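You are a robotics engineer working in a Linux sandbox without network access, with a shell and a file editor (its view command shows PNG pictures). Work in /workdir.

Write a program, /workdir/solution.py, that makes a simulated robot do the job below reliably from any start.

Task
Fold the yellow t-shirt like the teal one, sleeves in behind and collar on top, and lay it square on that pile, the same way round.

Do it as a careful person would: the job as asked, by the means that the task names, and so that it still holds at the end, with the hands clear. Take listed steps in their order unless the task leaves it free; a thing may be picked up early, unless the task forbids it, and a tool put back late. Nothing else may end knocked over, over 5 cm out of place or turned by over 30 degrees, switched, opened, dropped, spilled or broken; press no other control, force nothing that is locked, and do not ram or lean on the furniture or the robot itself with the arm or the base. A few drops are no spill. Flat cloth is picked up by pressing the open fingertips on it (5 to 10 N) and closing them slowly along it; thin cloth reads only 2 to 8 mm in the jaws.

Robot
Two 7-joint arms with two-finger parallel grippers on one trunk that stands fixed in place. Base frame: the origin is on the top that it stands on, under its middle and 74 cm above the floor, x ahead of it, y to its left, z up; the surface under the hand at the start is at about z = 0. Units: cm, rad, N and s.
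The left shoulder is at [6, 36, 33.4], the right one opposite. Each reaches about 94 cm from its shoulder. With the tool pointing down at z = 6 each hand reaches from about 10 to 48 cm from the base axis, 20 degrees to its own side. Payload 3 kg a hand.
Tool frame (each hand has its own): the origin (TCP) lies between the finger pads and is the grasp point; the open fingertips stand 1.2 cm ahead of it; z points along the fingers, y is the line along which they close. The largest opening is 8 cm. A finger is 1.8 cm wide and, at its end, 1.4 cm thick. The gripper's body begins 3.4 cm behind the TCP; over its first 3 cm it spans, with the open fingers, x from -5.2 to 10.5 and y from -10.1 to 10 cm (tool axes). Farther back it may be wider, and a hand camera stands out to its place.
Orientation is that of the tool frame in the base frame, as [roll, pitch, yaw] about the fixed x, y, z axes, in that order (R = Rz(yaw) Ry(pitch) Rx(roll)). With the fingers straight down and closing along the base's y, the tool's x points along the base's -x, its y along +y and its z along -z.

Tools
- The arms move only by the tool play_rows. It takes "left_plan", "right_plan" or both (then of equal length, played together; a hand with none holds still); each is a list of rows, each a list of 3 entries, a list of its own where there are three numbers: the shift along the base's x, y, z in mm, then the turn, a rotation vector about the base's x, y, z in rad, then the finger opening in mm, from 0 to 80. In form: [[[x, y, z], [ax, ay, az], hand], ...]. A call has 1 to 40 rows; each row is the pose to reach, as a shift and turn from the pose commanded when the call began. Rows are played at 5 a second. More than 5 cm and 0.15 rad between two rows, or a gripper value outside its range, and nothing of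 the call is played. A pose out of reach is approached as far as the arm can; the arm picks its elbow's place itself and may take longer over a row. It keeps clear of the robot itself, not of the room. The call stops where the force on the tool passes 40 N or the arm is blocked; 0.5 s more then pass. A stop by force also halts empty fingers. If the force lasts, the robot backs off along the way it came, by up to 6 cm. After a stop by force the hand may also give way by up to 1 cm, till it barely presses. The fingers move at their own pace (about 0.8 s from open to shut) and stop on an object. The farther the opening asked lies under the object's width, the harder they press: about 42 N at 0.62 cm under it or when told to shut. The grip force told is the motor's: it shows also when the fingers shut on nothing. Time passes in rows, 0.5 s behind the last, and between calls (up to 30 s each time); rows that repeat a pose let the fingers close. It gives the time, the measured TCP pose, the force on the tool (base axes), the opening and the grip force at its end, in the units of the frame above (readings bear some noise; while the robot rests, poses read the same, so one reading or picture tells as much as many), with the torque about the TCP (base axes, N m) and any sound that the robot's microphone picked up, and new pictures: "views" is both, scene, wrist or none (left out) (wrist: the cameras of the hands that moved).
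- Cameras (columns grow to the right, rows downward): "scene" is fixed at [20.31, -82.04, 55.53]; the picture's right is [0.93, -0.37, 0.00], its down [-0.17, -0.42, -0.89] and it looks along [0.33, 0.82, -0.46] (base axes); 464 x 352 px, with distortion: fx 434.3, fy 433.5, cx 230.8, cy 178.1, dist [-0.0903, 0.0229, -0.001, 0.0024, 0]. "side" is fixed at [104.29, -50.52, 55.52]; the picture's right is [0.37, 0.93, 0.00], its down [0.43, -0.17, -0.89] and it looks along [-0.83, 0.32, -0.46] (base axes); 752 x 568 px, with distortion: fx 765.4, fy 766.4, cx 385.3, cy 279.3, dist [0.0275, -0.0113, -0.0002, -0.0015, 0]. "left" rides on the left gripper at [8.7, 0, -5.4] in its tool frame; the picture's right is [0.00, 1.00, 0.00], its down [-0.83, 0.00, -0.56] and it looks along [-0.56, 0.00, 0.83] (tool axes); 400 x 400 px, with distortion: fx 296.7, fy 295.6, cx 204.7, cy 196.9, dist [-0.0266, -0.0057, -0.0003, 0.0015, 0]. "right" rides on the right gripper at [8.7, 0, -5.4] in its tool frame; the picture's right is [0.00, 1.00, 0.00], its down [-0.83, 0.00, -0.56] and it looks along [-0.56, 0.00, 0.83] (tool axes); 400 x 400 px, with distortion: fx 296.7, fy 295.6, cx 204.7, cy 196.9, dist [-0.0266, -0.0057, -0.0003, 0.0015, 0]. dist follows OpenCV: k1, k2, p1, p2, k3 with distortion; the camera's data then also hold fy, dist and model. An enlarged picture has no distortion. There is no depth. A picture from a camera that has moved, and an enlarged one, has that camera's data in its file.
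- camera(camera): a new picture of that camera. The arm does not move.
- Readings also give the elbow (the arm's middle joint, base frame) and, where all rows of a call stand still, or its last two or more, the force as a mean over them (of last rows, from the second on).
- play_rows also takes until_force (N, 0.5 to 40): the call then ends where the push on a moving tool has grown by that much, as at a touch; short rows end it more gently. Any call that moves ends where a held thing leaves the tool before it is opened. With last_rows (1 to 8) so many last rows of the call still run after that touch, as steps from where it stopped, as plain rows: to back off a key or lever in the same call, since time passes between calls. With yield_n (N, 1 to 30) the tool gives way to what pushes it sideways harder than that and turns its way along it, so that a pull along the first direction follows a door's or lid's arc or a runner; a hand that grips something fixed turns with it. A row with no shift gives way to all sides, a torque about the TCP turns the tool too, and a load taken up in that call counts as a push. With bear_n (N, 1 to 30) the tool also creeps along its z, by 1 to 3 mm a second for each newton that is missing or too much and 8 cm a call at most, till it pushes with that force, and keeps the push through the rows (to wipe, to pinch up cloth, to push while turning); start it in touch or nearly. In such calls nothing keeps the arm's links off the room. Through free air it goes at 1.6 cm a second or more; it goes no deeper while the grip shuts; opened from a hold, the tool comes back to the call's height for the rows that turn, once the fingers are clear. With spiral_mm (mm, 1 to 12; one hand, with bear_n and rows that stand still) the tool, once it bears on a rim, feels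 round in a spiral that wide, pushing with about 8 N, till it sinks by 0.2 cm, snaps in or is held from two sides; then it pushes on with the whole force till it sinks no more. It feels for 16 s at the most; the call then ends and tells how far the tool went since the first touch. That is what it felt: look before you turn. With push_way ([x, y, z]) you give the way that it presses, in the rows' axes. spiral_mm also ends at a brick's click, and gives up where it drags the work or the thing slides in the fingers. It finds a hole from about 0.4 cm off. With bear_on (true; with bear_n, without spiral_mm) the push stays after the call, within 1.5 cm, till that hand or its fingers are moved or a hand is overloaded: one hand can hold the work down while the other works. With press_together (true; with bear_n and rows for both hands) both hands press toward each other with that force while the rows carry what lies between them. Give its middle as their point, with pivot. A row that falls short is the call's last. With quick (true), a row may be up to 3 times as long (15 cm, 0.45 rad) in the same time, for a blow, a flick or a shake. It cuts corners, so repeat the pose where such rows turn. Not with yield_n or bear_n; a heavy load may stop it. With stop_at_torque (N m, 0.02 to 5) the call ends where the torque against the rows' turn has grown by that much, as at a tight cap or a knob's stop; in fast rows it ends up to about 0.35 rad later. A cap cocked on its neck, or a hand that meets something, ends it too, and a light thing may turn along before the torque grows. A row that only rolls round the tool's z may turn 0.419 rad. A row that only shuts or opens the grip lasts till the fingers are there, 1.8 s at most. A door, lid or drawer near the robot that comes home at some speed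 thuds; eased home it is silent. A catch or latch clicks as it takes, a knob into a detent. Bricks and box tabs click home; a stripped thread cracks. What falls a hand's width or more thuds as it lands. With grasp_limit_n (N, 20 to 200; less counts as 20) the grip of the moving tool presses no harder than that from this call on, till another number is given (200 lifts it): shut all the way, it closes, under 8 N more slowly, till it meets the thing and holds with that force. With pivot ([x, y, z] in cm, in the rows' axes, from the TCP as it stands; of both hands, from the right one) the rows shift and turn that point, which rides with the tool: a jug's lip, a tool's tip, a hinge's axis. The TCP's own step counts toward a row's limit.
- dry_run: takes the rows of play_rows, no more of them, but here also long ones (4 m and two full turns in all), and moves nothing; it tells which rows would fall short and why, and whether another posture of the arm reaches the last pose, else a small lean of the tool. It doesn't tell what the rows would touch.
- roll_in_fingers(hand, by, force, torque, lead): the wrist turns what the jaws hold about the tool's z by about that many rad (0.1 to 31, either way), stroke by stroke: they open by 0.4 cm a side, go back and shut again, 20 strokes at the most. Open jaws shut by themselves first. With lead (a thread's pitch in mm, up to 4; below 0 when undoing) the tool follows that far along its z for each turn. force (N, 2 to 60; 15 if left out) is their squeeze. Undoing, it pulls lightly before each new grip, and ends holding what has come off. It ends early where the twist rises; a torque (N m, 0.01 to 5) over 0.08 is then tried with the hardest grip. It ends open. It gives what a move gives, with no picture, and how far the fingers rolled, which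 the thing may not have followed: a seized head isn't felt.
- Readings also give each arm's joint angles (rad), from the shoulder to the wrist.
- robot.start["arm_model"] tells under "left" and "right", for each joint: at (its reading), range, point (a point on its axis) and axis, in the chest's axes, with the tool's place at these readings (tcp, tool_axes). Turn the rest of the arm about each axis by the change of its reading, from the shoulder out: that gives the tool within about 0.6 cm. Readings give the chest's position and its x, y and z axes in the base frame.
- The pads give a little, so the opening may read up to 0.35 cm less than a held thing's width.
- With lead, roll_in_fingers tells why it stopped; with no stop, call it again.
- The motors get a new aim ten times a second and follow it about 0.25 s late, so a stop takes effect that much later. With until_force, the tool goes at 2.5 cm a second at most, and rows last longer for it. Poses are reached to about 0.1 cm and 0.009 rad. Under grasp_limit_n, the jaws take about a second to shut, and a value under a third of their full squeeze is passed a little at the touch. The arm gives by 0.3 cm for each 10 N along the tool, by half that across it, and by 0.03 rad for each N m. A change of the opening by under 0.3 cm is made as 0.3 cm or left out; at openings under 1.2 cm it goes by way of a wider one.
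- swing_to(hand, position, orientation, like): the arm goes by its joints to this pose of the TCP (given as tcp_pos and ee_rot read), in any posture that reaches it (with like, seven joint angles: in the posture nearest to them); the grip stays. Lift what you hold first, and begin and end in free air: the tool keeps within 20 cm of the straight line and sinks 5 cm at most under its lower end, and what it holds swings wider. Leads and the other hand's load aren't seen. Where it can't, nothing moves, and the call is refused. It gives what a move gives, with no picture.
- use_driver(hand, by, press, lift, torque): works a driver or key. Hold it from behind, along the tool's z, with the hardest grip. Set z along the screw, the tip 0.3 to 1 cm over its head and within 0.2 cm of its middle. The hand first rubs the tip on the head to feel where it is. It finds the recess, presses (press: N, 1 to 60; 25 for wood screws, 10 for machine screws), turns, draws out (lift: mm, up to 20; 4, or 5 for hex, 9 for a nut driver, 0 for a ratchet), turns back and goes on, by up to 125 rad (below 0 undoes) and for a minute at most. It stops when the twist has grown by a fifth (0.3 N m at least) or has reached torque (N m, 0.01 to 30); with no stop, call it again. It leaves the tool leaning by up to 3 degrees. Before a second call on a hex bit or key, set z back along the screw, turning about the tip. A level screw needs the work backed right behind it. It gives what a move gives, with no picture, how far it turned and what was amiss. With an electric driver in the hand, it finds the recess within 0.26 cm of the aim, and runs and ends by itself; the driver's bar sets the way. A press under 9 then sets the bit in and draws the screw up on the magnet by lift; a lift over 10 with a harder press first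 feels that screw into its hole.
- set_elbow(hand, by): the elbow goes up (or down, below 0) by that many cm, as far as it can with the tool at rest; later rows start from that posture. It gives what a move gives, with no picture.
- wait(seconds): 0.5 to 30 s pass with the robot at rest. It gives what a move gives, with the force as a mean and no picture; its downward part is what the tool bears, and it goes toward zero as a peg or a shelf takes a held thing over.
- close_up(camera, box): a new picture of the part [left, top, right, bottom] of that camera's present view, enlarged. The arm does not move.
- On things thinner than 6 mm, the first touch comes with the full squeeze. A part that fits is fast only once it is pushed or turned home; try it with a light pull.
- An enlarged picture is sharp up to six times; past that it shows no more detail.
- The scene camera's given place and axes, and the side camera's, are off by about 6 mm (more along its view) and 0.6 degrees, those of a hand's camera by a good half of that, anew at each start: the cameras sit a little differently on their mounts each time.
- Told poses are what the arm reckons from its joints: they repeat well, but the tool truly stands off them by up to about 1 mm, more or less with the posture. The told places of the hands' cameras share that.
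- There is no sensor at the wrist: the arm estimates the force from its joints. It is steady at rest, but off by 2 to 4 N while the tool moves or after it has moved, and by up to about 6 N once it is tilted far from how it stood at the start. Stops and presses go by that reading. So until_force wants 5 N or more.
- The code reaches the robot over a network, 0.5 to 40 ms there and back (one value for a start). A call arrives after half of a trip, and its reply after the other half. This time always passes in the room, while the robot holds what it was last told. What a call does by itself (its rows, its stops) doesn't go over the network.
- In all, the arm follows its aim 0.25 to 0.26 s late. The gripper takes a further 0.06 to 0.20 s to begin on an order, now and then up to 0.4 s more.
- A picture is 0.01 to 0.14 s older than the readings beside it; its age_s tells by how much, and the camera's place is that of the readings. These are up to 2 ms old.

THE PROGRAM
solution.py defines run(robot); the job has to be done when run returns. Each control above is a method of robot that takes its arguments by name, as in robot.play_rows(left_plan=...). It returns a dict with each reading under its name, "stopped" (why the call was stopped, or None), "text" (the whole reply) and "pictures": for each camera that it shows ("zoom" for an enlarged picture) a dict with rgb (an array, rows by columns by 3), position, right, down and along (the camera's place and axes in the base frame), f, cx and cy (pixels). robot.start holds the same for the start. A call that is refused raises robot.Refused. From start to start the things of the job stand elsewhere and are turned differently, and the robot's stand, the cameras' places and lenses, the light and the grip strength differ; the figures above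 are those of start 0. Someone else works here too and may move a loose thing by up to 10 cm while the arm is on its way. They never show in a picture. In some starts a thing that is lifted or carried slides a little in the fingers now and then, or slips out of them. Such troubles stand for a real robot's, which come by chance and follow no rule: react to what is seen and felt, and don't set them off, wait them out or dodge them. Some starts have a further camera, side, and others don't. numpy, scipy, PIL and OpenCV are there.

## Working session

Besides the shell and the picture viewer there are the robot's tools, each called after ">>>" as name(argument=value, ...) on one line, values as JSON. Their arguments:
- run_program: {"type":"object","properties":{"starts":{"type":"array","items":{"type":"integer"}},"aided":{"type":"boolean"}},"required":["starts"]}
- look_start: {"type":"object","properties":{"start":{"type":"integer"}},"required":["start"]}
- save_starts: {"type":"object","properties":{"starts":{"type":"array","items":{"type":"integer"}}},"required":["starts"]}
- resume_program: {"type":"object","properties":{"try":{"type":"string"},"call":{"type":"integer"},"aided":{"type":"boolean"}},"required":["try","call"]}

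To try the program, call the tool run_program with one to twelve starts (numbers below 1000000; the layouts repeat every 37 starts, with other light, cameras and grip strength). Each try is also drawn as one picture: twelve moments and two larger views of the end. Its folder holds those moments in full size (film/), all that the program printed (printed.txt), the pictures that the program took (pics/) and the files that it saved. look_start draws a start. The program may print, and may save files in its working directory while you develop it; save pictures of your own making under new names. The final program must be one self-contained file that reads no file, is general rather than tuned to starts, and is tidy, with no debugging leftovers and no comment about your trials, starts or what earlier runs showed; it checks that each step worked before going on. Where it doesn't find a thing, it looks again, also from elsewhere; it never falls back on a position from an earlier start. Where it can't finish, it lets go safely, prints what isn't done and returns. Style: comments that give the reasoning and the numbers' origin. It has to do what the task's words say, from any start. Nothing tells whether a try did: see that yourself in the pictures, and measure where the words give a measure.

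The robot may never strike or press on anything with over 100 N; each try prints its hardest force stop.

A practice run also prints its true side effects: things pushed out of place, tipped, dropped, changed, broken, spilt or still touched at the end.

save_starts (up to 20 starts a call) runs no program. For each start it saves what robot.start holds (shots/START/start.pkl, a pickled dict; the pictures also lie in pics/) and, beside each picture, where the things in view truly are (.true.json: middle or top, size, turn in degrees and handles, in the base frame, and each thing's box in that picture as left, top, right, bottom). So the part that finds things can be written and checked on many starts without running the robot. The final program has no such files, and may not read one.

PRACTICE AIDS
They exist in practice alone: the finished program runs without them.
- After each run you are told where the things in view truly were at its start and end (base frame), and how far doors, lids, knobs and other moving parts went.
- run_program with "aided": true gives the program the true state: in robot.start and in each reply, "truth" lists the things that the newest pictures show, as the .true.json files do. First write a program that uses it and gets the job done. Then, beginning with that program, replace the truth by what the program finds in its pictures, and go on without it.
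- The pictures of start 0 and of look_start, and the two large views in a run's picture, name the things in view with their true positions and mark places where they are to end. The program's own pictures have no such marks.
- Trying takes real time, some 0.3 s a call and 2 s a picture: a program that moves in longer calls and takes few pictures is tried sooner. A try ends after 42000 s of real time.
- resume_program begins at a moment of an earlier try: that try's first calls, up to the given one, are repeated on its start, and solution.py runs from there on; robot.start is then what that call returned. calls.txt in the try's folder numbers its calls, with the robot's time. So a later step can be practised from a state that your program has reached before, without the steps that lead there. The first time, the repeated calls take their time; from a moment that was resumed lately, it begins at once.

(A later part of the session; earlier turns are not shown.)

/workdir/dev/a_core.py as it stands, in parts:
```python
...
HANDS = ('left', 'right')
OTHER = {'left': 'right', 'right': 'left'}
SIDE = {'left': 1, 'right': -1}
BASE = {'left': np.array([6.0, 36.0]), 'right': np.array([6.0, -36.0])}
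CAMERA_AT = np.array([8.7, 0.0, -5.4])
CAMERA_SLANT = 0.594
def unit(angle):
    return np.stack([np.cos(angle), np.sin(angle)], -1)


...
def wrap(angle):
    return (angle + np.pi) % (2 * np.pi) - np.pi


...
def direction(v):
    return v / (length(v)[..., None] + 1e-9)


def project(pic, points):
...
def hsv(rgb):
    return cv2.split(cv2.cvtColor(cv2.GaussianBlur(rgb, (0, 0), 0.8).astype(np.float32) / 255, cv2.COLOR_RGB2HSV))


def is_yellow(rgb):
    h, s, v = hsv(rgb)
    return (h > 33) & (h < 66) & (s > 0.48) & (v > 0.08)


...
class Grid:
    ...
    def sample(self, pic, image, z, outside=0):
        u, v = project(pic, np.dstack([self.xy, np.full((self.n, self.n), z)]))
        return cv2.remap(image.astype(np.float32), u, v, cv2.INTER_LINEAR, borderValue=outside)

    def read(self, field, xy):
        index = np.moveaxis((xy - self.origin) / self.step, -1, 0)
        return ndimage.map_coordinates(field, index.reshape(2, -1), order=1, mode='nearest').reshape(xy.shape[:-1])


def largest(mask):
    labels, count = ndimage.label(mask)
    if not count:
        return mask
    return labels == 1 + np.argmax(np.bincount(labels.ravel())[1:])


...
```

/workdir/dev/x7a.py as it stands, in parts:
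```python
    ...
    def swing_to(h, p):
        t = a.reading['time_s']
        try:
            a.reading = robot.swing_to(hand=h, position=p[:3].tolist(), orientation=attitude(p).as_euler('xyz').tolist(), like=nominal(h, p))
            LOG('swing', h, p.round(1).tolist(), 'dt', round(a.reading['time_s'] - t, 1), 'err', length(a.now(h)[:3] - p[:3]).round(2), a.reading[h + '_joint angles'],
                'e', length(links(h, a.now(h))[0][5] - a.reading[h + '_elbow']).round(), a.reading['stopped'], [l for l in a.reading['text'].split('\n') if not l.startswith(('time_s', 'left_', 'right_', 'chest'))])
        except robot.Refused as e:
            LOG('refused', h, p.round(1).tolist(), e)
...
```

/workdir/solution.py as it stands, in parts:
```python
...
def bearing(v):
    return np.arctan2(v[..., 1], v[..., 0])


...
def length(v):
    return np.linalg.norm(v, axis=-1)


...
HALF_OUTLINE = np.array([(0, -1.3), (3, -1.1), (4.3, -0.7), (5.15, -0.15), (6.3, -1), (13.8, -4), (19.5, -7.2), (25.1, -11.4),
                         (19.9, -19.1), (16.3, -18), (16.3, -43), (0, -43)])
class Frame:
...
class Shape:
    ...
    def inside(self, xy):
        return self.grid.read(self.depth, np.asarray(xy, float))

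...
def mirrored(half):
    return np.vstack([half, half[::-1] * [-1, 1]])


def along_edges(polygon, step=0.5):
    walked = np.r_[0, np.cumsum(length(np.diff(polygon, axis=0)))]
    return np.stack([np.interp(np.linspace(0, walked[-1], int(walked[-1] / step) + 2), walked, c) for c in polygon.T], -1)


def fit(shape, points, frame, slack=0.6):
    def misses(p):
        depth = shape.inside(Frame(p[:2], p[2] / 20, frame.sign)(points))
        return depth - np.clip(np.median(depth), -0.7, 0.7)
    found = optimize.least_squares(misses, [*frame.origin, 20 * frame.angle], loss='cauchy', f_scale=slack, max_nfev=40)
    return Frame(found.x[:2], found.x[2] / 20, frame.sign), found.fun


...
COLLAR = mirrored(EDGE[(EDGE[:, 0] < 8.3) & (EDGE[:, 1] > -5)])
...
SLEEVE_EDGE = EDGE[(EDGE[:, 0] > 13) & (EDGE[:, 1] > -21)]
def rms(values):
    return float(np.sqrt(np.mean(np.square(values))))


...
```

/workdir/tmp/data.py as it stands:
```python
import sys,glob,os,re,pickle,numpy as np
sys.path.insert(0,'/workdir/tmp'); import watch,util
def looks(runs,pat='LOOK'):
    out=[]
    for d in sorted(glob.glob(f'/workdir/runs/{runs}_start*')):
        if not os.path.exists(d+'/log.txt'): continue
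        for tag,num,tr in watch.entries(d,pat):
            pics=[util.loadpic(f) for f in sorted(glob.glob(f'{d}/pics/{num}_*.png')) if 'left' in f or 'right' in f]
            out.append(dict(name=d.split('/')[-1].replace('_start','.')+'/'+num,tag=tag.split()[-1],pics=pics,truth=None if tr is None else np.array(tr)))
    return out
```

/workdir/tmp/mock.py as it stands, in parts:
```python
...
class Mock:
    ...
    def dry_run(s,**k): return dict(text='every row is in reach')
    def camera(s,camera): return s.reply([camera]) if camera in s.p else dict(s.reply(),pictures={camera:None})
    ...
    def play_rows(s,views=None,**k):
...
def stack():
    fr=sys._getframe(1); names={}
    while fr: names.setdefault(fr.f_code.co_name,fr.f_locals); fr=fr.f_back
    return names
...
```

```bash
cd /workdir && cp -r dev dev_x6 && cat > tmp/t33.py <<'E'
import sys,os; sys.path.insert(0,'/workdir'); sys.path.insert(0,'/workdir/tmp'); os.chdir('/workdir/tmp')
from solution import *
import data,pickle
WHOLE=along_edges(mirrored(HALF_OUTLINE),0.6)
x,y=WHOLE.T
TOP_EDGE=WHOLE[(x>-6.5)&(y>-19.2)&((x>19)|(y>-8))]
def flaw(m): return rms(np.minimum(abs(m),1.2))
def tops(shape):
    ring,found=shape.outline,[]
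    cuff,collar=HALF_OUTLINE[7],HALF_OUTLINE[3]
    for sign in (1,-1):
        other=np.roll(ring,-93*sign,0)
        angles=np.pi/2+bearing(other-ring)-bearing((collar-cuff)*[sign,1])
        frames=[Frame(p-Frame((0,0),a,sign)((cuff+collar)/2),a,sign) for p,a in zip((ring+other)[::2]/2,angles[::2])]
        rough=np.minimum(abs(shape.inside([f(TOP_EDGE) for f in frames])),2.5).mean(1)
        minima=np.flatnonzero(rough==ndimage.minimum_filter1d(rough,11,mode='wrap'))
        found+=[fit(shape,TOP_EDGE,frames[i]) for i in minima[np.argsort(rough[minima])[:4]]]
    return sorted(((flaw(m),f) for f,m in found),key=lambda f:f[0])
for e in data.looks('012')+data.looks('011','WATCH|LOOK'):
    t=e['truth']
    if t is None or e['tag'] in('strip','packet','cone') or t[4,2]<-1: continue
    s=Shape(e['pics'],t[:,:2].mean(0))
    if s.area<200: continue
    o=[]
    for m,f in tops(s)[:3]:
        d=length(f([0,-1.4])-t[4,:2]); ds=length(t[2:4,:2]-f([24.5,-11.6])).min()
        if m>0.8 and d>2.5: continue
        cf,cm=fit(s,COLLAR,f); sf,sm=fit(s,SLEEVE_EDGE,f)
        o.append(f"{'*' if d<2.5 else ' '}{'S' if ds<3 else ' '}{m:.2f} c{rms(cm):.2f}/{length(cf.origin-f.origin):.1f} s{rms(sm):.2f}")
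    print(e['name'][1:],e['tag'],round(s.area),' | '.join(o))
E
python tmp/t33.py
```

```text
12.0/026 open 973 *S0.11 c0.14/1.0 s0.16 |   0.65 c0.39/2.1 s0.78 |   0.65 c0.36/0.5 s0.78
12.0/046 side 1174 *S0.18 c0.15/0.4 s0.22 |   0.48 c0.35/0.8 s1.24 |   0.63 c0.37/1.4 s1.06
12.11/027 open 1046 *S0.11 c0.10/0.2 s0.13 |   0.65 c0.41/1.1 s0.90 |   0.66 c0.30/1.1 s0.90
12.11/051 open 1044   0.62 c0.33/5.8 s0.99 |   0.63 c0.70/5.5 s1.02 |   0.65 c0.66/7.6 s1.21
12.11/067 open 1194   0.60 c0.31/4.9 s0.88 |   0.64 c0.37/5.0 s1.14 |   0.66 c0.89/9.3 s1.11
12.11/103 open 1202   0.61 c0.35/5.2 s0.83 |   0.65 c0.34/4.7 s1.13 |   0.66 c0.88/9.9 s1.13
12.12/026 open 959 *S0.17 c0.16/0.6 s0.15 | *S0.53 c0.16/0.7 s1.22 |   0.62 c0.34/1.3 s0.82
12.12/042 side 1176 *S0.20 c0.17/1.1 s0.13 |   0.47 c0.40/0.1 s1.20 |   0.64 c0.30/8.1 s0.96
12.13/025 open 740 *S0.24 c0.14/0.7 s1.64 |   0.65 c0.44/1.5 s0.64 | *S0.67 c0.14/0.2 s2.13
12.13/067 open 465 *S0.50 c0.18/0.8 s0.92 | *S0.51 c0.18/0.6 s0.93 | *S0.64 c0.18/0.8 s2.77
12.13/089 open 950   0.63 c0.33/7.2 s1.34 |   0.64 c0.80/6.6 s1.38 |   0.65 c0.33/7.4 s1.18
12.13/271 open 1045   0.48 c0.51/0.9 s1.33 |   0.48 c0.51/1.6 s1.32 |   0.56 c0.48/0.6 s0.96
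12.14/024 open 832 *S0.16 c0.10/0.4 s0.20 | *S0.52 c0.10/1.1 s1.73 |   0.67 c0.42/0.7 s0.99
12.14/048 open 893 *S0.15 c0.09/0.7 s0.19 | *S0.61 c0.09/1.2 s0.85 |   0.66 c0.32/2.4 s0.82
12.14/069 open 938 *S0.21 c0.08/1.0 s0.22 | *S0.53 c0.08/1.4 s0.80 |   0.63 c0.30/1.0 s0.80
12.14/084 open 950 *S0.18 c0.15/1.0 s0.24 |   0.45 c0.36/1.0 s1.20 |   0.67 c0.49/0.8 s1.37
12.14/191 open 928 *S0.13 c0.06/0.2 s0.20 | *S0.52 c0.06/1.0 s0.77 |   0.65 c0.34/1.1 s0.77
12.14/206 open 1094 *S0.17 c0.11/0.0 s0.25 |   0.45 c0.34/0.7 s1.21 |   0.69 c0.37/2.5 s1.33
12.2/029 open 978 *S0.27 c0.33/0.4 s0.11 | *S0.44 c0.41/0.4 s0.61 |   0.61 c0.30/1.5 s1.08
12.2/126 open 945 *S0.34 c0.21/1.8 s0.17 | *S0.54 c0.20/1.1 s0.78 |   0.55 c0.30/0.8 s0.78
12.2/161 open 919 *S0.52 c0.19/1.4 s0.86 |   0.59 c0.38/1.8 s0.80 |   0.61 c0.30/2.6 s0.22
12.21/025 open 996 *S0.20 c0.15/0.6 s0.11 | *S0.47 c0.15/1.2 s0.52 |   0.63 c0.33/2.3 s0.79
12.21/041 open 1050 *S0.15 c0.11/0.3 s0.13 |   0.45 c0.41/1.0 s1.20 |   0.65 c0.36/9.9 s1.18
12.21/055 side 1141 *S0.14 c0.14/0.1 s0.12 |   0.39 c0.34/1.6 s1.25 |   0.60 c0.32/7.9 s0.70
12.31/026 open 730 *S0.42 c0.26/1.2 s1.39 | *S0.63 c0.26/2.5 s0.98 |   0.64 c0.27/1.8 s2.52
12.31/051 open 591   0.70 c0.38/7.8 s0.78 |   0.75 c0.33/5.1 s1.18 |  S0.76 c0.34/7.2 s0.86
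12.31/067 open 775   0.57 c0.26/6.5 s0.84 |   0.60 c0.69/5.1 s0.86 |   0.70 c0.33/5.7 s0.84
12.4/025 open 1005 *S0.14 c0.14/0.9 s0.16 | *S0.51 c0.14/0.1 s0.93 |   0.67 c0.32/1.9 s0.87
12.4/050 open 1004 *S0.22 c0.26/0.6 s0.16 | *S0.57 c0.27/1.2 s0.79 |   0.62 c0.28/2.5 s0.86
12.4/094 side 1068 *S0.17 c0.13/0.1 s0.16 |   0.41 c0.37/0.7 s1.18 |   0.68 c0.39/11.5 s1.14
12.5/026 open 986 *S0.18 c0.19/1.0 s0.15 | *S0.36 c0.19/0.1 s0.72 |   0.64 c0.33/1.1 s3.72
12.5/070 open 757 *S0.47 c0.11/0.2 s3.53 |   0.59 c0.45/0.6 s0.72 |   0.67 c0.72/0.8 s0.98
12.5/092 open 998 *S0.15 c0.09/0.6 s0.16 | *S0.54 c0.09/2.5 s0.58 |   0.64 c0.32/1.4 s0.57
12.5/108 open 1134 *S0.18 c0.24/0.8 s0.19 |   0.44 c0.37/0.5 s1.12 |   0.65 c0.37/11.0 s1.18
12.5/124 open 1124 *S0.16 c0.17/0.1 s0.14 |   0.51 c0.40/0.6 s1.13 |   0.64 c0.32/5.1 s1.11
12.7/028 open 748  S0.56 c0.61/22.0 s0.16 |   0.70 c0.35/1.8 s1.07 |   0.75 c0.30/8.9 s2.02
12.9/031 open 803 *S0.15 c0.14/0.7 s0.10 |   0.64 c0.30/0.3 s0.73 | *S0.66 c0.13/1.7 s0.73
12.9/046 side 1013 *S0.19 c0.13/0.1 s0.31 |   0.51 c0.44/1.3 s1.32 |   0.56 c1.68/1.4 s1.11
12.9/061 side 891 *S0.36 c0.13/0.6 s0.26 |   0.49 c0.48/2.4 s1.16 |   0.55 c0.36/0.8 s0.63
12.9/075 side 910 *S0.27 c0.14/0.6 s0.43 |   0.46 c0.48/2.4 s1.11 |   0.53 c0.40/0.6 s0.60
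12.9/101 open 1037   0.62 c0.32/4.6 s1.14 |   0.63 c0.38/12.0 s1.06 |   0.63 c0.33/5.2 s1.14
12.9/113 open 1434 *S0.33 c0.10/1.1 s0.42 | *S0.41 c0.10/1.5 s0.35 |   0.64 c0.30/1.0 s0.35
12.9/135 side 1135  S0.48 c0.31/2.1 s0.54 |   0.59 c0.29/3.8 s1.21 |   0.60 c0.35/4.9 s1.14
12.9/155 open 959 *S0.12 c0.09/0.3 s0.15 | *S0.53 c0.09/1.7 s0.81 |   0.63 c0.37/0.9 s0.80
11.11/021 corners 849   0.59 c0.34/4.9 s1.06 |   0.61 c0.56/6.6 s1.02 |   0.68 c0.35/7.6 s1.35
11.11/032 corners 531   0.71 c0.96/0.3 s0.71 |   0.73 c1.04/4.5 s0.72 |   0.77 c2.53/2.1 s0.89
11.13/021 corners 735 *S0.25 c0.16/0.3 s0.15 |   0.58 c0.29/1.1 s0.80 |   0.59 c0.29/1.4 s0.79
11.14/023 corners 895   0.58 c0.35/5.2 s0.47 |   0.58 c0.34/5.0 s0.47 |   0.64 c0.41/4.9 s1.11
11.14/045 top 1107 * 0.55 c0.18/1.2 s0.90 |   0.55 c0.28/1.6 s1.01 |   0.61 c0.33/4.9 s1.11
11.14/057 side 969 *S0.14 c0.11/0.5 s0.14 |   0.44 c0.48/0.8 s0.99 |   0.65 c0.51/5.2 s0.65
11.2/021 corners 810 *S0.12 c0.09/0.2 s0.17 |   0.58 c0.33/1.1 s0.90 |   0.64 c0.32/0.3 s0.17
11.21/021 corners 561   0.55 c1.47/4.6 s0.95 |   0.75 c0.31/5.8 s0.60 |   0.75 c0.32/5.7 s0.59
11.31/021 corners 559  S0.72 c0.33/4.8 s1.01 |   0.75 c0.62/8.8 s0.71 |   0.77 c0.34/3.9 s1.04
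11.4/022 corners 728 *S0.31 c0.23/0.3 s0.14 |   0.57 c0.38/1.1 s1.63 |   0.64 c0.78/3.9 s0.47
11.4/033 corners 1003   0.54 c0.68/1.5 s1.02 |   0.61 c0.31/4.4 s1.13 |   0.62 c0.25/6.8 s1.24
11.4/052 top 994 *S0.13 c0.21/0.6 s0.13 | *S0.13 c0.21/0.6 s0.13 |   0.56 c0.55/5.7 s1.20
11.4/063 side 785   0.61 c0.46/0.8 s0.78 |   0.61 c0.48/1.4 s0.62 |   0.69 c0.61/3.9 s0.64
11.9/024 corners 486   0.71 c1.44/2.1 s0.97 |  S0.71 c0.28/5.2 s0.85 |   0.73 c1.44/2.7 s0.98
```

```bash
cd /workdir && cat > dev/log.py <<'E'


import os, time, json
class Log:
    def __init__(s): s.f=open('log.txt','a'); s.t0=time.time(); s.n=0
    def __call__(s,*a): print(*[np.round(x,2).tolist() if isinstance(x,(np.ndarray,float,np.floating)) else x for x in a],file=s.f,flush=True)
    def call(s,arms,last,count,opt):
        l=arms.reading; s.n+=1
        o=[f"m{s.n} t={l['time_s']:.1f} real={time.time()-s.t0:.0f} rows={count}"]
        for h,p in last.items():
            e=length(arms.now(h)[:3]-p[:3])
            o.append(f"{h[0]}:{np.round(arms.now(h)[:6],1).tolist()} F{l[h+'_force']} w{l[h+'_width']}"+(f' ERR{e:.1f}' if e>0.6 else '')+f" e{length(links(h,arms.now(h))[0][5]-l[h+'_elbow']):.0f}")
        s(*o,opt or '', l['stopped'] or '')
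        for line in l['text'].split('\n'):
            if line and not any(line.startswith(k) for k in ('time_s','left_','right_','chest','left joints','right joints','stopped','stops so far')): s('     |',line[:300])
    def truth(s,rep,tag=''):
        s(tag,'PICS',sorted(f[:3] for f in os.listdir('pics'))[-1] if os.path.isdir('pics') else '')
        for t in rep.get('truth',[]):
            if 'yellow' in t['name']: s(tag,'TRUTH',t['own_corners'],'neck',t['neck'],'open',t['lies_open'],'top',t['top_z'],'corners',t['corners'])
            elif 'teal' in t['name']: s(tag,'TEAL',t['centre'],t.get('yaw'))
    def shot(s,arms,tag,*cameras):
        for c in cameras:
            try: rep=arms.robot.camera(camera=c)
            except arms.robot.Refused: pass
        s.truth(rep,tag)
LOG=Log()
START=int(os.getcwd().split('start')[-1].split('_')[0]) if 'start' in os.getcwd() else -1
E
cat > dev/b_arms.py <<'E'


def pose(xy, z, yaw, lean=(0, 0), grip=0):
    return np.array([xy[0], xy[1], z, yaw, lean[0], lean[1], grip], float)


def changed(p, z=None, grip=None):
    p = np.array(p, float)
    p[2] = p[2] if z is None else z
    p[6] = p[6] if grip is None else grip
    return p


def attitude(p):
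    tip = np.stack([p[..., 5], -p[..., 4], 0 * p[..., 4]], -1)
    return Rotation.from_rotvec(tip) * Rotation.from_euler('z', p[..., 3]) * Rotation.from_euler('y', np.pi)


def shifted(p, by):
    return p + np.pad(by, (0, 7 - len(by)))


def backed(p, by, grip=None):
    return changed(shifted(p, attitude(p).apply([0, 0, -by])), grip=grip)


def middle_yaw(hand, xy):
    return bearing(xy[..., :2] - BASE[hand]) - SIDE[hand] * 0.785


def camera_pose(at, target, yaw=None):
    d = np.append(target, 0) - at
    yaw = bearing(d) if yaw is None else yaw
    p = pose(at, at[2], yaw, direction(d[:2]) * np.arctan2(length(d[:2]), -d[2]) - CAMERA_SLANT * unit(yaw), 80)
    return shifted(p, -attitude(p).apply(CAMERA_AT))


class Arms:
    def __init__(self, robot):
        self.robot = robot
        self.reading = robot.start
        self.grip = {h: 10 * min(self.width(h), 8.0) for h in HANDS}

    def width(self, hand):
        return self.reading[hand + '_width']

    def now(self, hand):
        place = np.array(self.reading[hand + '_tcp_pos'])
        turn = Rotation.from_euler('xyz', self.reading[hand + '_ee_rot'])
        z = turn.apply([0, 0, 1])
        lean = direction(z[:2]) * np.arctan2(length(z[:2]), -z[2])
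        x = (Rotation.from_rotvec([-lean[1], lean[0], 0]) * turn).apply([-1, 0, 0])
        middle = middle_yaw(hand, place)
        return pose(place, place[2], middle + wrap(bearing(x) - middle), lean, self.grip[hand])

    def steps(self, stops):
        at = {h: self.now(h) for h in HANDS if any(h in stop for stop in stops)}
        steps, ends = [], []
        for stop in stops:
            goal = {h: stop.get(h, at[h]) for h in at}
            count = max(max(5 * length(goal[h][:3] - at[h][:3]) / stop.get('speed', 23), length(goal[h][3:6] - at[h][3:6]) / 0.13) for h in at)
            for t in np.linspace(0, 1, 1 + max(1, int(np.ceil(count - 1e-6))))[1:]:
                steps.append({h: changed(at[h] + t * (goal[h] - at[h]), grip=goal[h][6]) for h in at})
            at = goal
            ends.append(len(steps) - 1)
        return steps, ends

    def plans(self, steps):
        plans = {}
        for hand in steps[0]:
            start, path = self.now(hand), np.array([step[hand] for step in steps])
            turns = (attitude(path) * attitude(start).inv()).as_rotvec()
            for before, turn in zip(turns, turns[1:]):
                other_way = turn - 2 * np.pi * direction(turn)
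                if length(other_way - before) < length(turn - before):
                    turn[:] = other_way
            plans[hand + '_plan'] = [[(10 * (p - start)[:3]).tolist(), turn.tolist(), float(p[6])] for p, turn in zip(path, turns)]
        return plans

    def move(self, *stops, views='none', **options):
        steps, misses = self.steps(stops)[0], 0
        while steps:
            turned = [max(length(step[h][3:6] - steps[0][h][3:6]) for h in step) for step in steps[:40]]
            count = int(np.argmax(np.append(turned, 9) > 2.5))
            self.reading = self.robot.play_rows(**self.plans(steps[:count]), views=views if count == len(steps) else 'none', **options)
            short = re.search(r'as far as the arm can: row (\d+)', self.reading['text'])
            done = int(short[1]) if short else count
            last, steps = steps[done - 1], steps[done:]
            self.grip.update({h: p[6] for h, p in last.items()})
            LOG.call(self, last, done, options)
            misses += bool(short)
            if self.reading['stopped'] or misses > 3 or short and max(length(self.now(h)[:3] - p[:3]) for h, p in last.items()) > 3:
                return False
            if short and steps:
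                steps = self.steps(steps)[0]
        return True

    def first_miss(self, stops):
        steps, ends = self.steps(stops)
        keep = np.union1d(ends, np.linspace(0, len(steps) - 1, 40 - len(stops)).round().astype(int))
        try:
            text = self.robot.dry_run(**self.plans([steps[i] for i in keep]))['text']
        except self.robot.Refused as why:
            LOG('   refused', why)
            return list(steps[0]), len(stops) - 1
        misses = sorted((int(row), hand) for hand, row in re.findall(r'(left|right) hand would fall short: row (\d+)', text))
        if not misses:
            return None
        row, hand = misses[0]
        LOG('   dry', hand, 'stop', int(np.searchsorted(ends, keep[row - 1])), 'of', len(stops), steps[keep[row - 1]][hand][:6].round(1), re.findall(r'\(row \d+: ([^;]*; [^;]*)', text)[:1])
        return [hand], int(np.searchsorted(ends, keep[row - 1]))

    def swing(self, hand, p):
        if length(p[:3] - self.now(hand)[:3]) < 0.5 and length(p[3:6] - self.now(hand)[3:6]) < 0.03:
            return True
        out = bearing(p[:2] - BASE[hand])
        like = [-SIDE[hand] * out, 0, 0, 2.1, 0, 1.05, SIDE[hand] * (p[3] - out)]
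        try:
            self.reading = self.robot.swing_to(hand=hand, position=p[:3].tolist(), orientation=attitude(p).as_euler('xyz').tolist(),
                                               like=[float(q) for q in like])
        except self.robot.Refused as why:
            LOG('   swing refused', hand, p[:6].round(1), why)
            return False
        LOG.call(self, {hand: p}, 'swing', '')
        return not self.reading['stopped']

    def picture(self, camera):
        reply = self.robot.camera(camera=camera)
        LOG.last = reply
        return reply['pictures'][camera]
E
cat > dev/c_plan.py <<'E'


RADII = np.array([9, 8, 8, 7, 6.5, 6.5, 6, 6, 7, 7, 6, 5, 4, 5.3, 4, 3, 2.5], np.float32)
BODY = np.array([(-3.5, -10, -3.4), (-3.5, 10, -3.4), (3.5, -10, -3.4), (3.5, 10, -3.4), (10.5, 0, -4)])
TWISTS = (0, -0.5, 0.5, -1.0, 1.0, -1.57, 1.57)
PINCH_LEANS = ((0, 0), (0.25, 0), (-0.3, 0), (-0.55, 0), (-0.3, -0.12))
AIR_LEANS = ((0, 0), (0, 0.3), (0, -0.3), (0, -0.55), (-0.3, 0))
PARKED = {h: np.array([pose(BASE[h] + 32 * unit(SIDE[h] * out), 42, SIDE[h] * (out - 0.8), grip=80) for out in (0.3, 0.9, 1.4)]) for h in HANDS}
PILE_HALF = np.array([11.45, 9.45])
PILE_TOP = 4.2


def links(hand, p):
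    axes = attitude(p.reshape(-1, 7)).as_matrix().reshape(*p.shape[:-1], 3, 3)
    x, y, z = np.moveaxis(axes, -1, 0)
    tcp, shoulder = p[..., :3], np.append(BASE[hand], 33.4)
    flange = tcp - 20.7 * z
    out = direction((flange - shoulder) * [1, 1, 0])
    wrist = flange - 8.8 * direction(out - z * (out * z).sum(-1, keepdims=True))
    span, way = length(wrist - shoulder)[..., None], direction(wrist - shoulder)
    along = (32.66 ** 2 - 39.28 ** 2 + span ** 2) / (2 * span)
    up = [0, 0, 1] * (way * out).sum(-1, keepdims=True) - out * way[..., 2:]
    elbow = shoulder + along * way + np.sqrt((32.66 ** 2 - along ** 2).clip(0)) * direction(up)
    spheres = ([shoulder * [1, 1, t] + 0 * tcp for t in (0.25, 0.6, 1)]
               + [shoulder + t * (elbow - shoulder) for t in (0.33, 0.67, 1)]
               + [elbow + t * (wrist - elbow) for t in (0.25, 0.5, 0.75, 1)]
               + [flange, flange + 8 * z] + [tcp - 7 * z + t * y for t in (-6.5, 0, 6.5)] + [tcp - 6 * z + 8 * x, tcp - z])
    return np.stack(spheres, -2).astype(np.float32), span[..., 0], tcp[..., None, :] + BODY @ np.swapaxes(axes, -1, -2)


def worry(margin):
    return np.exp(-np.maximum(margin, -8) / 1.2)


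class Room:
    def __init__(self, ways, edges, pile):
        self.ways, self.edges, self.pile = ways, edges, pile

    def inside_edge(self, xy):
        return (self.edges - xy @ self.ways.T).min(-1)

    def off_pile(self, xy):
        beyond = abs(self.pile.local(xy[..., :2])) - PILE_HALF[::-1]
        return length(beyond.clip(0)) + beyond.max(-1).clip(max=0)

    def off_robot(self, xy):
        return np.minimum.reduce([length(xy) - 5.5] + [length(xy - BASE[h]) - 9 for h in HANDS])

    def free(self, xy):
        return np.minimum.reduce([self.inside_edge(xy), self.off_pile(xy), self.off_robot(xy)])

    def footing(self, xy):
        return np.maximum(self.free(xy), -self.off_pile(xy) - 1)

    def height(self, xy):
        return PILE_TOP * np.clip(0.75 - self.off_pile(xy) / 2, 0, 1)

    def spot(self, xy):
        return np.append(xy, 1.5 + PILE_TOP * (self.off_pile(xy) < 0))

    def arm_cost(self, hand, poses):
        spheres, span, body = links(hand, poses)
        low = np.concatenate([body, (body[..., :2, :] + body[..., 2:4, :]) / 4 + poses[..., None, :3] / 2, poses[..., None, :3]], -2)
        margins = [span - 20, 72 - span, 10 * (2.86 - abs(poses[..., 3] - middle_yaw(hand, poses))),
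                   (length(spheres[..., :2]) - RADII).min(-1) - 1.5,
                   (length(spheres[..., 10:, None, :] - spheres[..., None, :3, :]) - RADII[10:, None] - RADII[:3]).min((-1, -2)) + 0.5,
                   2.5 * (body[..., 2].min(-1) - 1),
                   2.5 * np.maximum(low[..., 2] - PILE_TOP, self.off_pile(low) - 0.7).min(-1)]
        return spheres, worry(np.array(margins)).sum(0)


def choices(hand, track, twists, first_leans, leans):
    yaw = np.unwrap(track[:, 3])[:, None] + twists
    yaw -= 2 * np.pi * np.rint((yaw - middle_yaw(hand, track)[:, None]).mean(0) / (2 * np.pi))
    leans = np.array([first_leans] + [leans] * (len(track) - 1))[:, None]
    poses = np.zeros((*yaw.shape, leans.shape[2], 7))
    poses[..., :3], poses[..., 3] = track[:, None, None, :3], yaw[..., None]
    poses[..., 4:6] = unit(poses[..., 3]) * leans[..., :1] + direction(poses[..., :2] - BASE[hand]) * leans[..., 1:]
    poses[..., :2] -= 1.2 * poses[..., 4:6]
    return poses


class Plan:
    def __init__(self, room, tracks, pinching=HANDS, cost=0.0, note=None, twists=TWISTS, twist_cost=0.15, leans=None):
        self.moving, self.pinching, self.extra, self.note = list(tracks), list(pinching), cost, note
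        self.poses, self.costs, spheres = {}, {}, {}
        for h in HANDS:
            if h in tracks:
                air = leans or AIR_LEANS
                self.poses[h] = choices(h, np.asarray(tracks[h], float), twists, leans or (PINCH_LEANS if h in pinching else air), air)
                liking = twist_cost * np.abs(twists)[:, None] + 0.2 * length(self.poses[h][..., 4:6])
            else:
                self.poses[h], liking = PARKED[h][None, :, None], 0.02 * np.arange(3)[:, None]
            spheres[h], cost = room.arm_cost(h, self.poses[h])
            self.costs[h] = cost + liking
        a, b = (spheres[h].reshape(len(spheres[h]), -1, 3) for h in HANDS)
        apart = np.sqrt(abs((a * a).sum(-1)[:, :, None] + (b * b).sum(-1)[:, None] - 2 * a @ b.transpose(0, 2, 1)))
        apart = apart.reshape(-1, *spheres['left'].shape[1:4], *spheres['right'].shape[1:4])
        self.meeting = worry(((apart - RADII[:, None, None, None]).min(3) - RADII).min(-1))
        self.choose()

    def choose(self):
        total = self.meeting + self.costs['left'][..., None, None] + self.costs['right'][:, None, None]
        each = total.min((2, 4))
        overall = (each.mean(0) + each.max(0)) / 2
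        twists = np.unravel_index(overall.argmin(), overall.shape)
        self.cost, self.stops = self.extra + overall.min(), []
        for k, table in enumerate(total[:, twists[0], :, twists[1]]):
            leans = np.unravel_index(table.argmin(), table.shape)
            self.stops.append({h: self.poses[h][k % len(self.poses[h]), twist, lean] for h, twist, lean in zip(HANDS, twists, leans)})

    def shun(self, hand, p):
        d = self.poses[hand] - p
        self.costs[hand] = self.costs[hand] + 0.6 * np.exp(-(length(d[..., :3]) / 3.5) ** 2 - (d[..., 3] / 0.5) ** 2 - (length(d[..., 4:6]) / 0.2) ** 2)
        self.choose()


def reach_cost(hand, points):
    xy = points[..., :2]
    radius = length(xy - BASE[hand])
    farthest = 10 + np.sqrt(72 ** 2 - (points[..., 2] - 12.7) ** 2)
    return worry(radius - 19) + worry(farthest - radius) + worry(length(xy) - 14) + worry(length(xy - BASE[OTHER[hand]]) - 20)
E
cat > dev/d_shirt.py <<'E'


FOLD = 9.45
HALF_OUTLINE = np.array([(0, -1.3), (3, -1.1), (4.3, -0.7), (5.15, -0.15), (6.3, -1), (13.8, -4), (19.5, -7.2), (25.1, -11.4),
                         (19.9, -19.1), (16.3, -18), (16.3, -43), (0, -43)])
SHOULDER = np.array([FOLD, -3.6])
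CUFF = np.array([23.2, -11.7])
HEM_CORNER = np.array([15.0, -41.7])
HEM_FOLD = np.array([FOLD, -41.6])


class Frame:
    def __init__(self, origin, angle, sign=1):
        self.origin, self.angle, self.sign = np.asarray(origin, float), angle, sign
        self.axes = np.array([sign * unit(angle - np.pi / 2), unit(angle)])

    def __call__(self, points):
        points = np.array(points, float)
        points[..., :2] = self.origin + points[..., :2] @ self.axes
        return points

    def local(self, xy):
        return (xy - self.origin) @ self.axes.T


def patch(xs, ys):
    return np.array([(x, y) for x in xs for y in ys], float)


def mirrored(half):
    return np.vstack([half, half[::-1] * [-1, 1]])


def along_edges(polygon, step=0.5):
    walked = np.r_[0, np.cumsum(length(np.diff(polygon, axis=0)))]
    return np.stack([np.interp(np.linspace(0, walked[-1], int(walked[-1] / step) + 2), walked, c) for c in polygon.T], -1)


def facing(first, a, b):
    a, b = np.broadcast_arrays(np.asarray(a, float), np.asarray(b, float))
    way = bearing(b - a)
    return {first: np.c_[a, way], OTHER[first]: np.c_[b, way + np.pi]}


def swept(a, b):
    ends = along_edges(np.c_[np.broadcast_arrays(a[:, :2], b[:, :2])], 7)
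    return np.linspace(ends[:, :2], ends[:, 2:], 7).reshape(-1, 2)


def side_tracks(drag, points=(SHOULDER, HEM_FOLD)):
    tracks = []
    for x, y in points:
        flap = max(x - FOLD, 0)
        tracks.append(np.array([(x - 34 - drag, y, 40), (x - 15 - drag / 2, y, 18), (x - 5, y, 6.5), (x - 0.3 * flap, y, 2.9 + 0.3 * flap),
                                (x - flap, y, 2.8 + 0.62 * flap), (x - 2 * flap, y, 2.7)]))
    if all(x <= FOLD + 0.01 for x, _ in points):
        tracks = [np.delete(track, [3, 4], 0) for track in tracks]
    return tracks


def arc(start, end, z, end_z):
    start, end = np.asarray(start, float), np.asarray(end, float)
    radius = max(length(end - start) / 2, 2)
    return np.array([(*(start + t * (end - start)), z + t * (end_z - z) + up * radius)
                     for t, up in ((0, 0), (0.17, 0.55), (0.5, 0.85), (0.83, 0.52), (1, 0))])


class Lay:
    def __init__(self, a, b, bare, pinches, loose, later=(), either=(), cost=0.0, signs=(1, -1), drag=0):
        self.a, self.b = np.array(a, float), np.array(b, float)
        self.bare, self.pinches, self.loose, self.later, self.either = bare, np.array(pinches, float), loose, later, either
        self.cost, self.signs, self.drag = cost, signs, drag


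def cone_lay():
    hand = (0, 37, 22)
    return Lay([(0, 4, 51), hand, hand], [(0, -12, 75), (0, -3, 1.5), (0, 6, 1.5)], patch((-3, 3), (-3, 7)), [(0, 2)], patch((-6, 6), (15, 30)), signs=(1,))


def wide_lay(drag, short):
    rows = np.array([(0, short - 32 - drag, 37), (0, short - 15 - drag / 2, 18), (0, min(short - 4, -1), 6 + max(short - 3, 0)), (0, 0, 2.6)])
    a, b = rows + [23, 0, 0], rows - [23, 0, 0]
    shoulder = (4, short - 26, 1.5)
    top = np.array([(17, -21), (10, -27), (4, -28), (-13, -30), (-14, -21)]) + [0, short]
    return Lay(a, b, np.array([b[-1, :2], (-17, -6)]), [shoulder[:2], b[-1, :2]], np.vstack([top, patch((-8, 8), [-12])]), [([shoulder], b[-1:])],
               cost=0.06 * (14 - drag) + 0.07 * short)


def side_lay(drag):
    far = np.array([CUFF, HEM_CORNER, SHOULDER, HEM_FOLD]) * [-1, 1]
    flap = [arc(p, (-2 * FOLD - p[0], p[1]), 1.5, 3)[::2] for p in far[:2]]
    page = [[(*p, 1.5)] for p in far[2:]]
    half = [arc((x, -41.4), (x, -4.6), 1.5, 4)[::2] for x in (7.5, -7.5)]
    return Lay(*side_tracks(drag), patch((-FOLD, 0, FOLD), np.linspace(-43, 0, 9)), far, patch([-16.3], np.linspace(-43, -5, 6)),
               [flap, page], [half], 0.08 * (14 - drag), drag=drag)


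LAYS = dict(cone=[cone_lay()], wide=[wide_lay(drag, short) for drag in (4, 9, 14) for short in (0, 8)], side=[side_lay(drag) for drag in (4, 9, 14)])


def find_sites(room, lays, count):
    spots = patch(np.arange(8, 66, 2.0), np.arange(-44, 45, 2.0))
    spots = spots[room.free(spots) > 1]
    found = {h: [] for h in HANDS}
    for lay, angle in itertools.product(lays, np.radians(np.arange(0, 360, 10))):
        for sign in lay.signs:
            turned = Frame((0, 0), angle, sign)
            origins = spots - turned(lay.bare.mean(0))
            cost = lay.cost + worry(room.free(origins[:, None] + turned(lay.bare)).min(1) - 0.5)
            origins, cost = np.c_[origins, 0 * cost][cost < 5, None], cost[cost < 5]
            if not len(cost):
                continue
            at = lambda points: origins[..., :2] + turned(points)
            cost += (worry(room.footing(at(lay.pinches)) - 1.5).clip(max=3) + 0.6 * (room.off_pile(at(lay.pinches)) < 0)).sum(1)
            cost += 1.5 * (1 - np.clip(room.free(at(lay.loose)) / 4 + 0.5, 0, 1)).mean(1)
            cost += worry(room.off_robot(at(swept(lay.a, lay.b))).min(1) - 1)
            cost += worry(room.inside_edge(at([lay.a[-1, :2], lay.b[-1, :2]])).min(1) / 2 + 2)
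            for hand in HANDS:
                if direction(turned(lay.a[-1] - lay.b[-1])[:2])[1] * SIDE[hand] < -0.45:
                    continue
                reach = lambda h, a, b: (reach_cost(h, origins + turned(a)) + reach_cost(OTHER[h], origins + turned(b))).max(1) / 2
                total = cost + sum(reach(hand, a, b) for a, b in [(lay.a, lay.b), *lay.later])
                total += sum(np.minimum(reach('left', a, b), reach('right', a, b)) for a, b in lay.either)
                found[hand] += [(total[i], cost[i], Frame(origins[i, 0, :2], angle, sign), lay) for i in np.argsort(total)[:3:2]]
    sites = {}
    for hand in HANDS:
        rated = []
        for _, cost, frame, lay in sorted(found[hand], key=lambda f: f[0])[:count]:
            arms = lambda h, a, b, pinching=HANDS: Plan(room, facing(h, frame(a), frame(b)), pinching, twists=TWISTS[:5]).cost
            cost += sum(arms(hand, a, b) for a, b in lay.later) + sum(min(arms(h, a, b) for h in HANDS) for a, b in lay.either)
            rated.append(Site(cost + arms(hand, lay.a, lay.b, ()), cost, frame, lay))
        sites[hand] = sorted(rated, key=lambda site: site.total)
    return sites


Site = collections.namedtuple('Site', 'total cost frame lay')
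E
cat > dev/e_see.py <<'E'


def is_red(rgb):
    h, s, v = hsv(rgb)
    return ((h < 16) | (h > 345)) & (s > 0.55) & (v > 0.1)


def is_shirt(rgb):
    h, s, v = hsv(rgb)
    return is_yellow(rgb) | ((h < 16) | (h > 345) | ((h > 85) & (h < 150))) & (s > 0.5) & (v > 0.1)


def unhidden(pic):
    v, u = np.indices(pic['rgb'].shape[:2])
    return ((v - pic['cy']) / pic['f'] < 0.24) | (abs(u - pic['cx']) / pic['f'] < 0.3)


def signed_distance(mask):
    return np.where(mask, ndimage.distance_transform_edt(mask) - 0.5, 0.5 - ndimage.distance_transform_edt(~mask))


class Shape:
    def __init__(self, pics, centre, z, test=is_shirt):
        self.grid = grid = Grid(centre, 45, 0.25)
        self.pics, self.z = pics, z(grid.xy) if callable(z) else np.full((grid.n, grid.n), z)
        depths = []
        for pic in pics:
            vote = grid.sample(pic, np.where(test(pic['rgb']), 1, -1) * unhidden(pic), self.z)
            seen = abs(vote) > 1e-3
            if (vote > 0).any():
                nearest = ndimage.distance_transform_edt(~seen, return_distances=False, return_indices=True)
                blob = ndimage.binary_fill_holes(ndimage.binary_opening(vote[tuple(nearest)] > 0, iterations=2))
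                depths.append(np.where(ndimage.binary_closing(seen), signed_distance(blob) * grid.step, np.nan))
        low, high = (how.reduce(depths + [np.full_like(self.z, np.nan)]) for how in (np.fmin, np.fmax))
        both = np.nan_to_num(low + np.minimum(high - low, 0.8) / 2, nan=-1)
        self.mask = ndimage.binary_fill_holes(largest(ndimage.gaussian_filter(both, 1) > 0))
        self.points = grid.xy[self.mask]
        self.area = len(self.points) * grid.step ** 2
        self.depth = signed_distance(self.mask) * grid.step
        self.red = grid.xy[self.mask & (sum(grid.sample(p, is_red(p['rgb']), self.z) for p in pics) > 0.5)]
        self.outline = np.zeros((0, 2))
        if self.area:
            ring = max(cv2.findContours(self.mask.astype(np.uint8), cv2.RETR_EXTERNAL, cv2.CHAIN_APPROX_NONE)[0], key=len)
            ring = ndimage.gaussian_filter1d(grid.origin + grid.step * ring[:, 0, ::-1], 1.0, axis=0, mode='wrap')
            self.outline = along_edges(ring if cv2.contourArea(ring.astype(np.float32), True) > 0 else ring[::-1], 0.25)

    def inside(self, xy):
        return self.grid.read(self.depth, np.asarray(xy, float))

    def raised(self, xy):
        return np.concatenate([xy, self.grid.read(self.z, xy)[..., None]], -1)

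    def extent(self, frame, axis, ats, way):
        local = frame.local(self.points)
        return np.array([way * (way * local[abs(local[:, 1 - axis] - at) < 0.4, axis]).max(initial=-99) for at in ats])

    def tip(self, near, way, reach, room, inset=1.15):
        points = self.grid.xy[(self.depth > inset) & (length(self.grid.xy - near) < reach)]
        points = points[room.footing(points) > 1]
        return points[np.argmax(points @ way)] if len(points) else None

    def still_at(self, pic, spot):
        near = Grid(spot, 7, 0.5)
        rows = np.indices(pic['rgb'].shape[:2])[0]
        vote = near.sample(pic, np.where(is_shirt(pic['rgb']), 1, -1) * ((rows - pic['cy']) / pic['f'] < 0.22), self.raised(near.xy)[..., 2])
        depth = self.inside(near.xy)
        gone, come = (((sign * depth > 1.5) & (sign * vote < -0.5)).mean() for sign in (1, -1))
        LOG('   still', gone, come)
        return gone < 0.1 and come < 0.25

    def lobes(self):
        core = self.depth > min(4.5, 0.8 * self.depth.max())
        beyond, nearest = ndimage.distance_transform_edt(~core, return_indices=True)
        beyond = beyond * self.grid.step * (self.depth > 1.1)
        found = []
        for _ in range(6):
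            index = np.unravel_index(beyond.argmax(), beyond.shape)
            spot = self.grid.xy[index]
            found.append((beyond[index], spot, bearing(self.grid.xy[tuple(nearest[:, index[0], index[1]])] - spot)))
            beyond[length(self.grid.xy - spot) < 6] = 0
        return found

    def corners(self):
        ring, found = self.outline, []
        arm = np.arange(6, 45)
        for i in range(len(ring)):
            lines = []
            for part in (ring[(i + arm) % len(ring)], ring[(i - arm) % len(ring)]):
                middle = part.mean(0)
                spread, axes = np.linalg.eigh(np.cov((part - middle).T))
                lines.append((middle, axes[:, 1] * np.sign(axes[:, 1] @ (middle - ring[i])), np.sqrt(abs(spread[0]))))
            (p, u, rough_u), (q, v, rough_v) = lines
            angle = np.arccos(np.clip(u @ v, -1, 1))
            if not 0.95 < angle < 2.0 or self.inside(ring[i] + 3 * (u + v)) < 1:
                continue
            apex = p + u * np.linalg.solve(np.c_[u, -v], q - p)[0]
            found.append(Corner(rough_u + rough_v + 0.3 * length(apex - ring[i]) + 0.6 * abs(angle - 1.5), apex, (u, v)))
        best = []
        for corner in sorted(found, key=lambda c: c.flaw):
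            if all(length(corner.apex - other.apex) > 6 for other in best):
                best.append(corner)
        return best


Corner = collections.namedtuple('Corner', 'flaw apex edges')
PILE_OUTLINE = along_edges(mirrored(np.array([(0, 10.3), (3, 10.5), (5, 11.1), (6.6, 9.9), (8.7, 9.1), (9.2, 8), (9, -2), (8.7, -9), (7.7, -10.7), (0, -11.4)])))
OUTLINE = along_edges(mirrored(HALF_OUTLINE), 0.6)
FLAT_SIDE = OUTLINE[OUTLINE[:, 0] > -6.5]
TOP_EDGE = FLAT_SIDE[(FLAT_SIDE[:, 1] > -8) | (FLAT_SIDE[:, 0] > 19)]
COLLAR = OUTLINE[(abs(OUTLINE[:, 0]) < 8.3) & (OUTLINE[:, 1] > -5)]
NECKLINE = along_edges(np.array([(-2, -6.8), (0, -7.2), (2, -6.8), (3.7, -5.7), (5, -4)]), 0.3)


def misfit(misses):
    return float(np.sqrt(np.mean(np.minimum(np.square(misses), 1.44))))


def fit(shape, points, frame):
    def misses(p):
        depth = shape.inside(Frame(p[:2], p[2] / 20, frame.sign)(points))
        return depth - np.clip(np.median(depth), -0.7, 0.7)
    found = optimize.least_squares(misses, [*frame.origin, 20 * frame.angle], loss='cauchy', f_scale=0.6, max_nfev=40)
    return misfit(found.fun), Frame(found.x[:2], found.x[2] / 20, frame.sign)


def find_folded(shape):
    middle, _, degrees = cv2.minAreaRect(shape.outline.astype(np.float32))
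    return sorted((fit(shape, PILE_OUTLINE, Frame(middle, np.radians(degrees + 90 * k))) for k in range(4)), key=lambda f: f[0])


def find_pile(pics, near):
    shape = Shape(pics, near, PILE_TOP - 0.4, is_teal)
    return find_folded(shape)[0] if shape.area > 300 else (np.inf, None)


def find_tops(shape):
    ring, found = shape.outline, []
    cuff, collar = HALF_OUTLINE[7], HALF_OUTLINE[3]
    for sign in (1, -1):
        other = np.roll(ring, -93 * sign, 0)
        angles = np.pi / 2 + bearing(other - ring) - bearing((collar - cuff) * [sign, 1])
        frames = [Frame(p - Frame((0, 0), a, sign)((cuff + collar) / 2), a, sign) for p, a in zip((ring + other)[::2] / 2, angles[::2])]
        rough = np.minimum(abs(shape.inside([f(TOP_EDGE) for f in frames])), 2.5).mean(1)
        minima = np.flatnonzero(rough == ndimage.minimum_filter1d(rough, 11, mode='wrap'))
        for i in minima[np.argsort(rough[minima])[:3]]:
            flaw, frame = fit(shape, TOP_EDGE, frames[i])
            collar_flaw, own = fit(shape, COLLAR, frame)
            if flaw < 0.37:
                found.append((flaw, frame))
            elif flaw < 0.56 and collar_flaw < 0.23 and length(own.origin - frame.origin) < 2:
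                found.append((flaw, own))
    return sorted(found, key=lambda f: f[0])


def neckline_contrast(shape, frame):
    normal = direction(np.gradient(NECKLINE, axis=0)) @ [[0, 1], [-1, 0]]
    shifts = patch(np.arange(-1.2, 1.3, 0.2), np.arange(-1, 1.1, 0.2))[:, None]
    best = 0
    for pic in shape.pics:
        light = np.log(cv2.GaussianBlur(pic['rgb'].astype(np.float32).sum(-1), (0, 0), 0.6) + 1)
        outer, seam, inner = (cv2.remap(light, *project(pic, shape.raised(frame(NECKLINE + shifts + d * normal))), cv2.INTER_LINEAR) for d in (-0.55, 0, 0.55))
        dark = ndimage.uniform_filter1d(np.minimum(outer, inner) - seam, 5, axis=1)
        best = max(best, np.percentile(dark, 30, axis=1).max())
    return best
E
sed -i '1s/.*/import collections\nimport itertools\nimport re/' dev/a_core.py
grep -h 'fall short' runs/012_start13/log.txt | head -2; grep -rh 'would fall short' runs/009_start*/*.txt | head -3 | cut -c1-400
cat > tmp/t34.py <<'E'
import sys,os; sys.path.insert(0,'/workdir/tmp')
os.chdir('/workdir/tmp'); exec(''.join(open(f'../dev/{n}.py').read() for n in ('a_core','log','b_arms','c_plan','d_shirt','e_see')))
import data
R={1:[],-1:[]}
for e in data.looks('012'):
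    t=e['truth']
    if e['tag'] not in('open','side') or t[4,2]<-1: continue
    s=Shape(e['pics'],t[:,:2].mean(0),0.5)
    for m,f in find_tops(s)[:1]:
        chir=int(np.sign(f.local(t[2,:2])[0]-f.local(t[3,:2])[0])*f.sign)
        R[chir].append((round(float(neckline_contrast(s,f)),3),e['name'][4:]))
        if length(f([0,-1.4])-t[4,:2])>2.5: print('false',e['name'],m)
for k in R: print(k,sorted(R[k]))
E
python tmp/t34.py
```

```text
   dry stop 3 of 9 {'l': [23.4, 20.9, 5.0, -1.3, -0.1, 0.3], 'r': [32.0, -48.0, 42.0, 0.8, 0.0, 0.0]} left hand fall short: 10 (row 9: joint 4 at its end (1 is at shoulder); short by 0.6 cm and 0.0 rad; another posture of arm reaches last pose)
   dry stop 6 of 12 {'l': [23.4, 20.9, 5.0, -1.3, -0.1, 0.3], 'r': [32.0, -48.0, 42.0, 0.8, 0.0, 0.0]} left hand fall short: 13 (row 12: joint 4 at its end (1 is at shoulder); short by 0.6 cm and 0.0 rad; another posture of arm reaches last pose)
dict_keys(['stopped', 'text', 'left hand would fall short', 'right hand would fall short', 'pictures']) left hand would fall short: row 6, 7 (row 6: the arm would meet the other arm; short by 3.2 cm and 0.087 rad; another posture of the arm reaches the last pose)
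right hand would fall short: row 6, 7, 8 (row 6: the arm would meet the other arm; short by 4.2 cm and 0.087 rad; another posture of the arm reaches the last pose)
dict_keys(['stopped', 'text', 'left hand would fall short', 'pictures']) left hand would fall short: row 8 (row 8: the arm would meet the robot's body; short by 3.8 cm and 0.07 rad; no clear posture reaches the last pose from here; it does with the tool turned by [-0.035, 0.262, -0.052] rad about the base axes)
1 [(0.042, '14/084'), (0.05, '12/026'), (0.052, '0/026'), (0.054, '14/206'), (0.058, '21/041'), (0.058, '9/031'), (0.059, '11/027'), (0.059, '4/025'), (0.061, '9/113'), (0.067, '9/155'), (0.071, '14/048'), (0.073, '4/050'), (0.074, '14/024')]
-1 [(0.0, '0/046'), (0.0, '14/191'), (0.0, '2/029'), (0.0, '2/161'), (0.0, '21/055'), (0.0, '4/094'), (0.0, '5/070'), (0.0, '5/124'), (0.0, '9/046'), (0.0, '9/061'), (0.0, '9/075'), (0.001, '13/025'), (0.001, '5/092'), (0.002, '12/042'), (0.002, '2/126'), (0.003, '14/069'), (0.003, '21/025'), (0.003, '5/108'), (0.01, '5/026'), (0.022, '13/067')]
```

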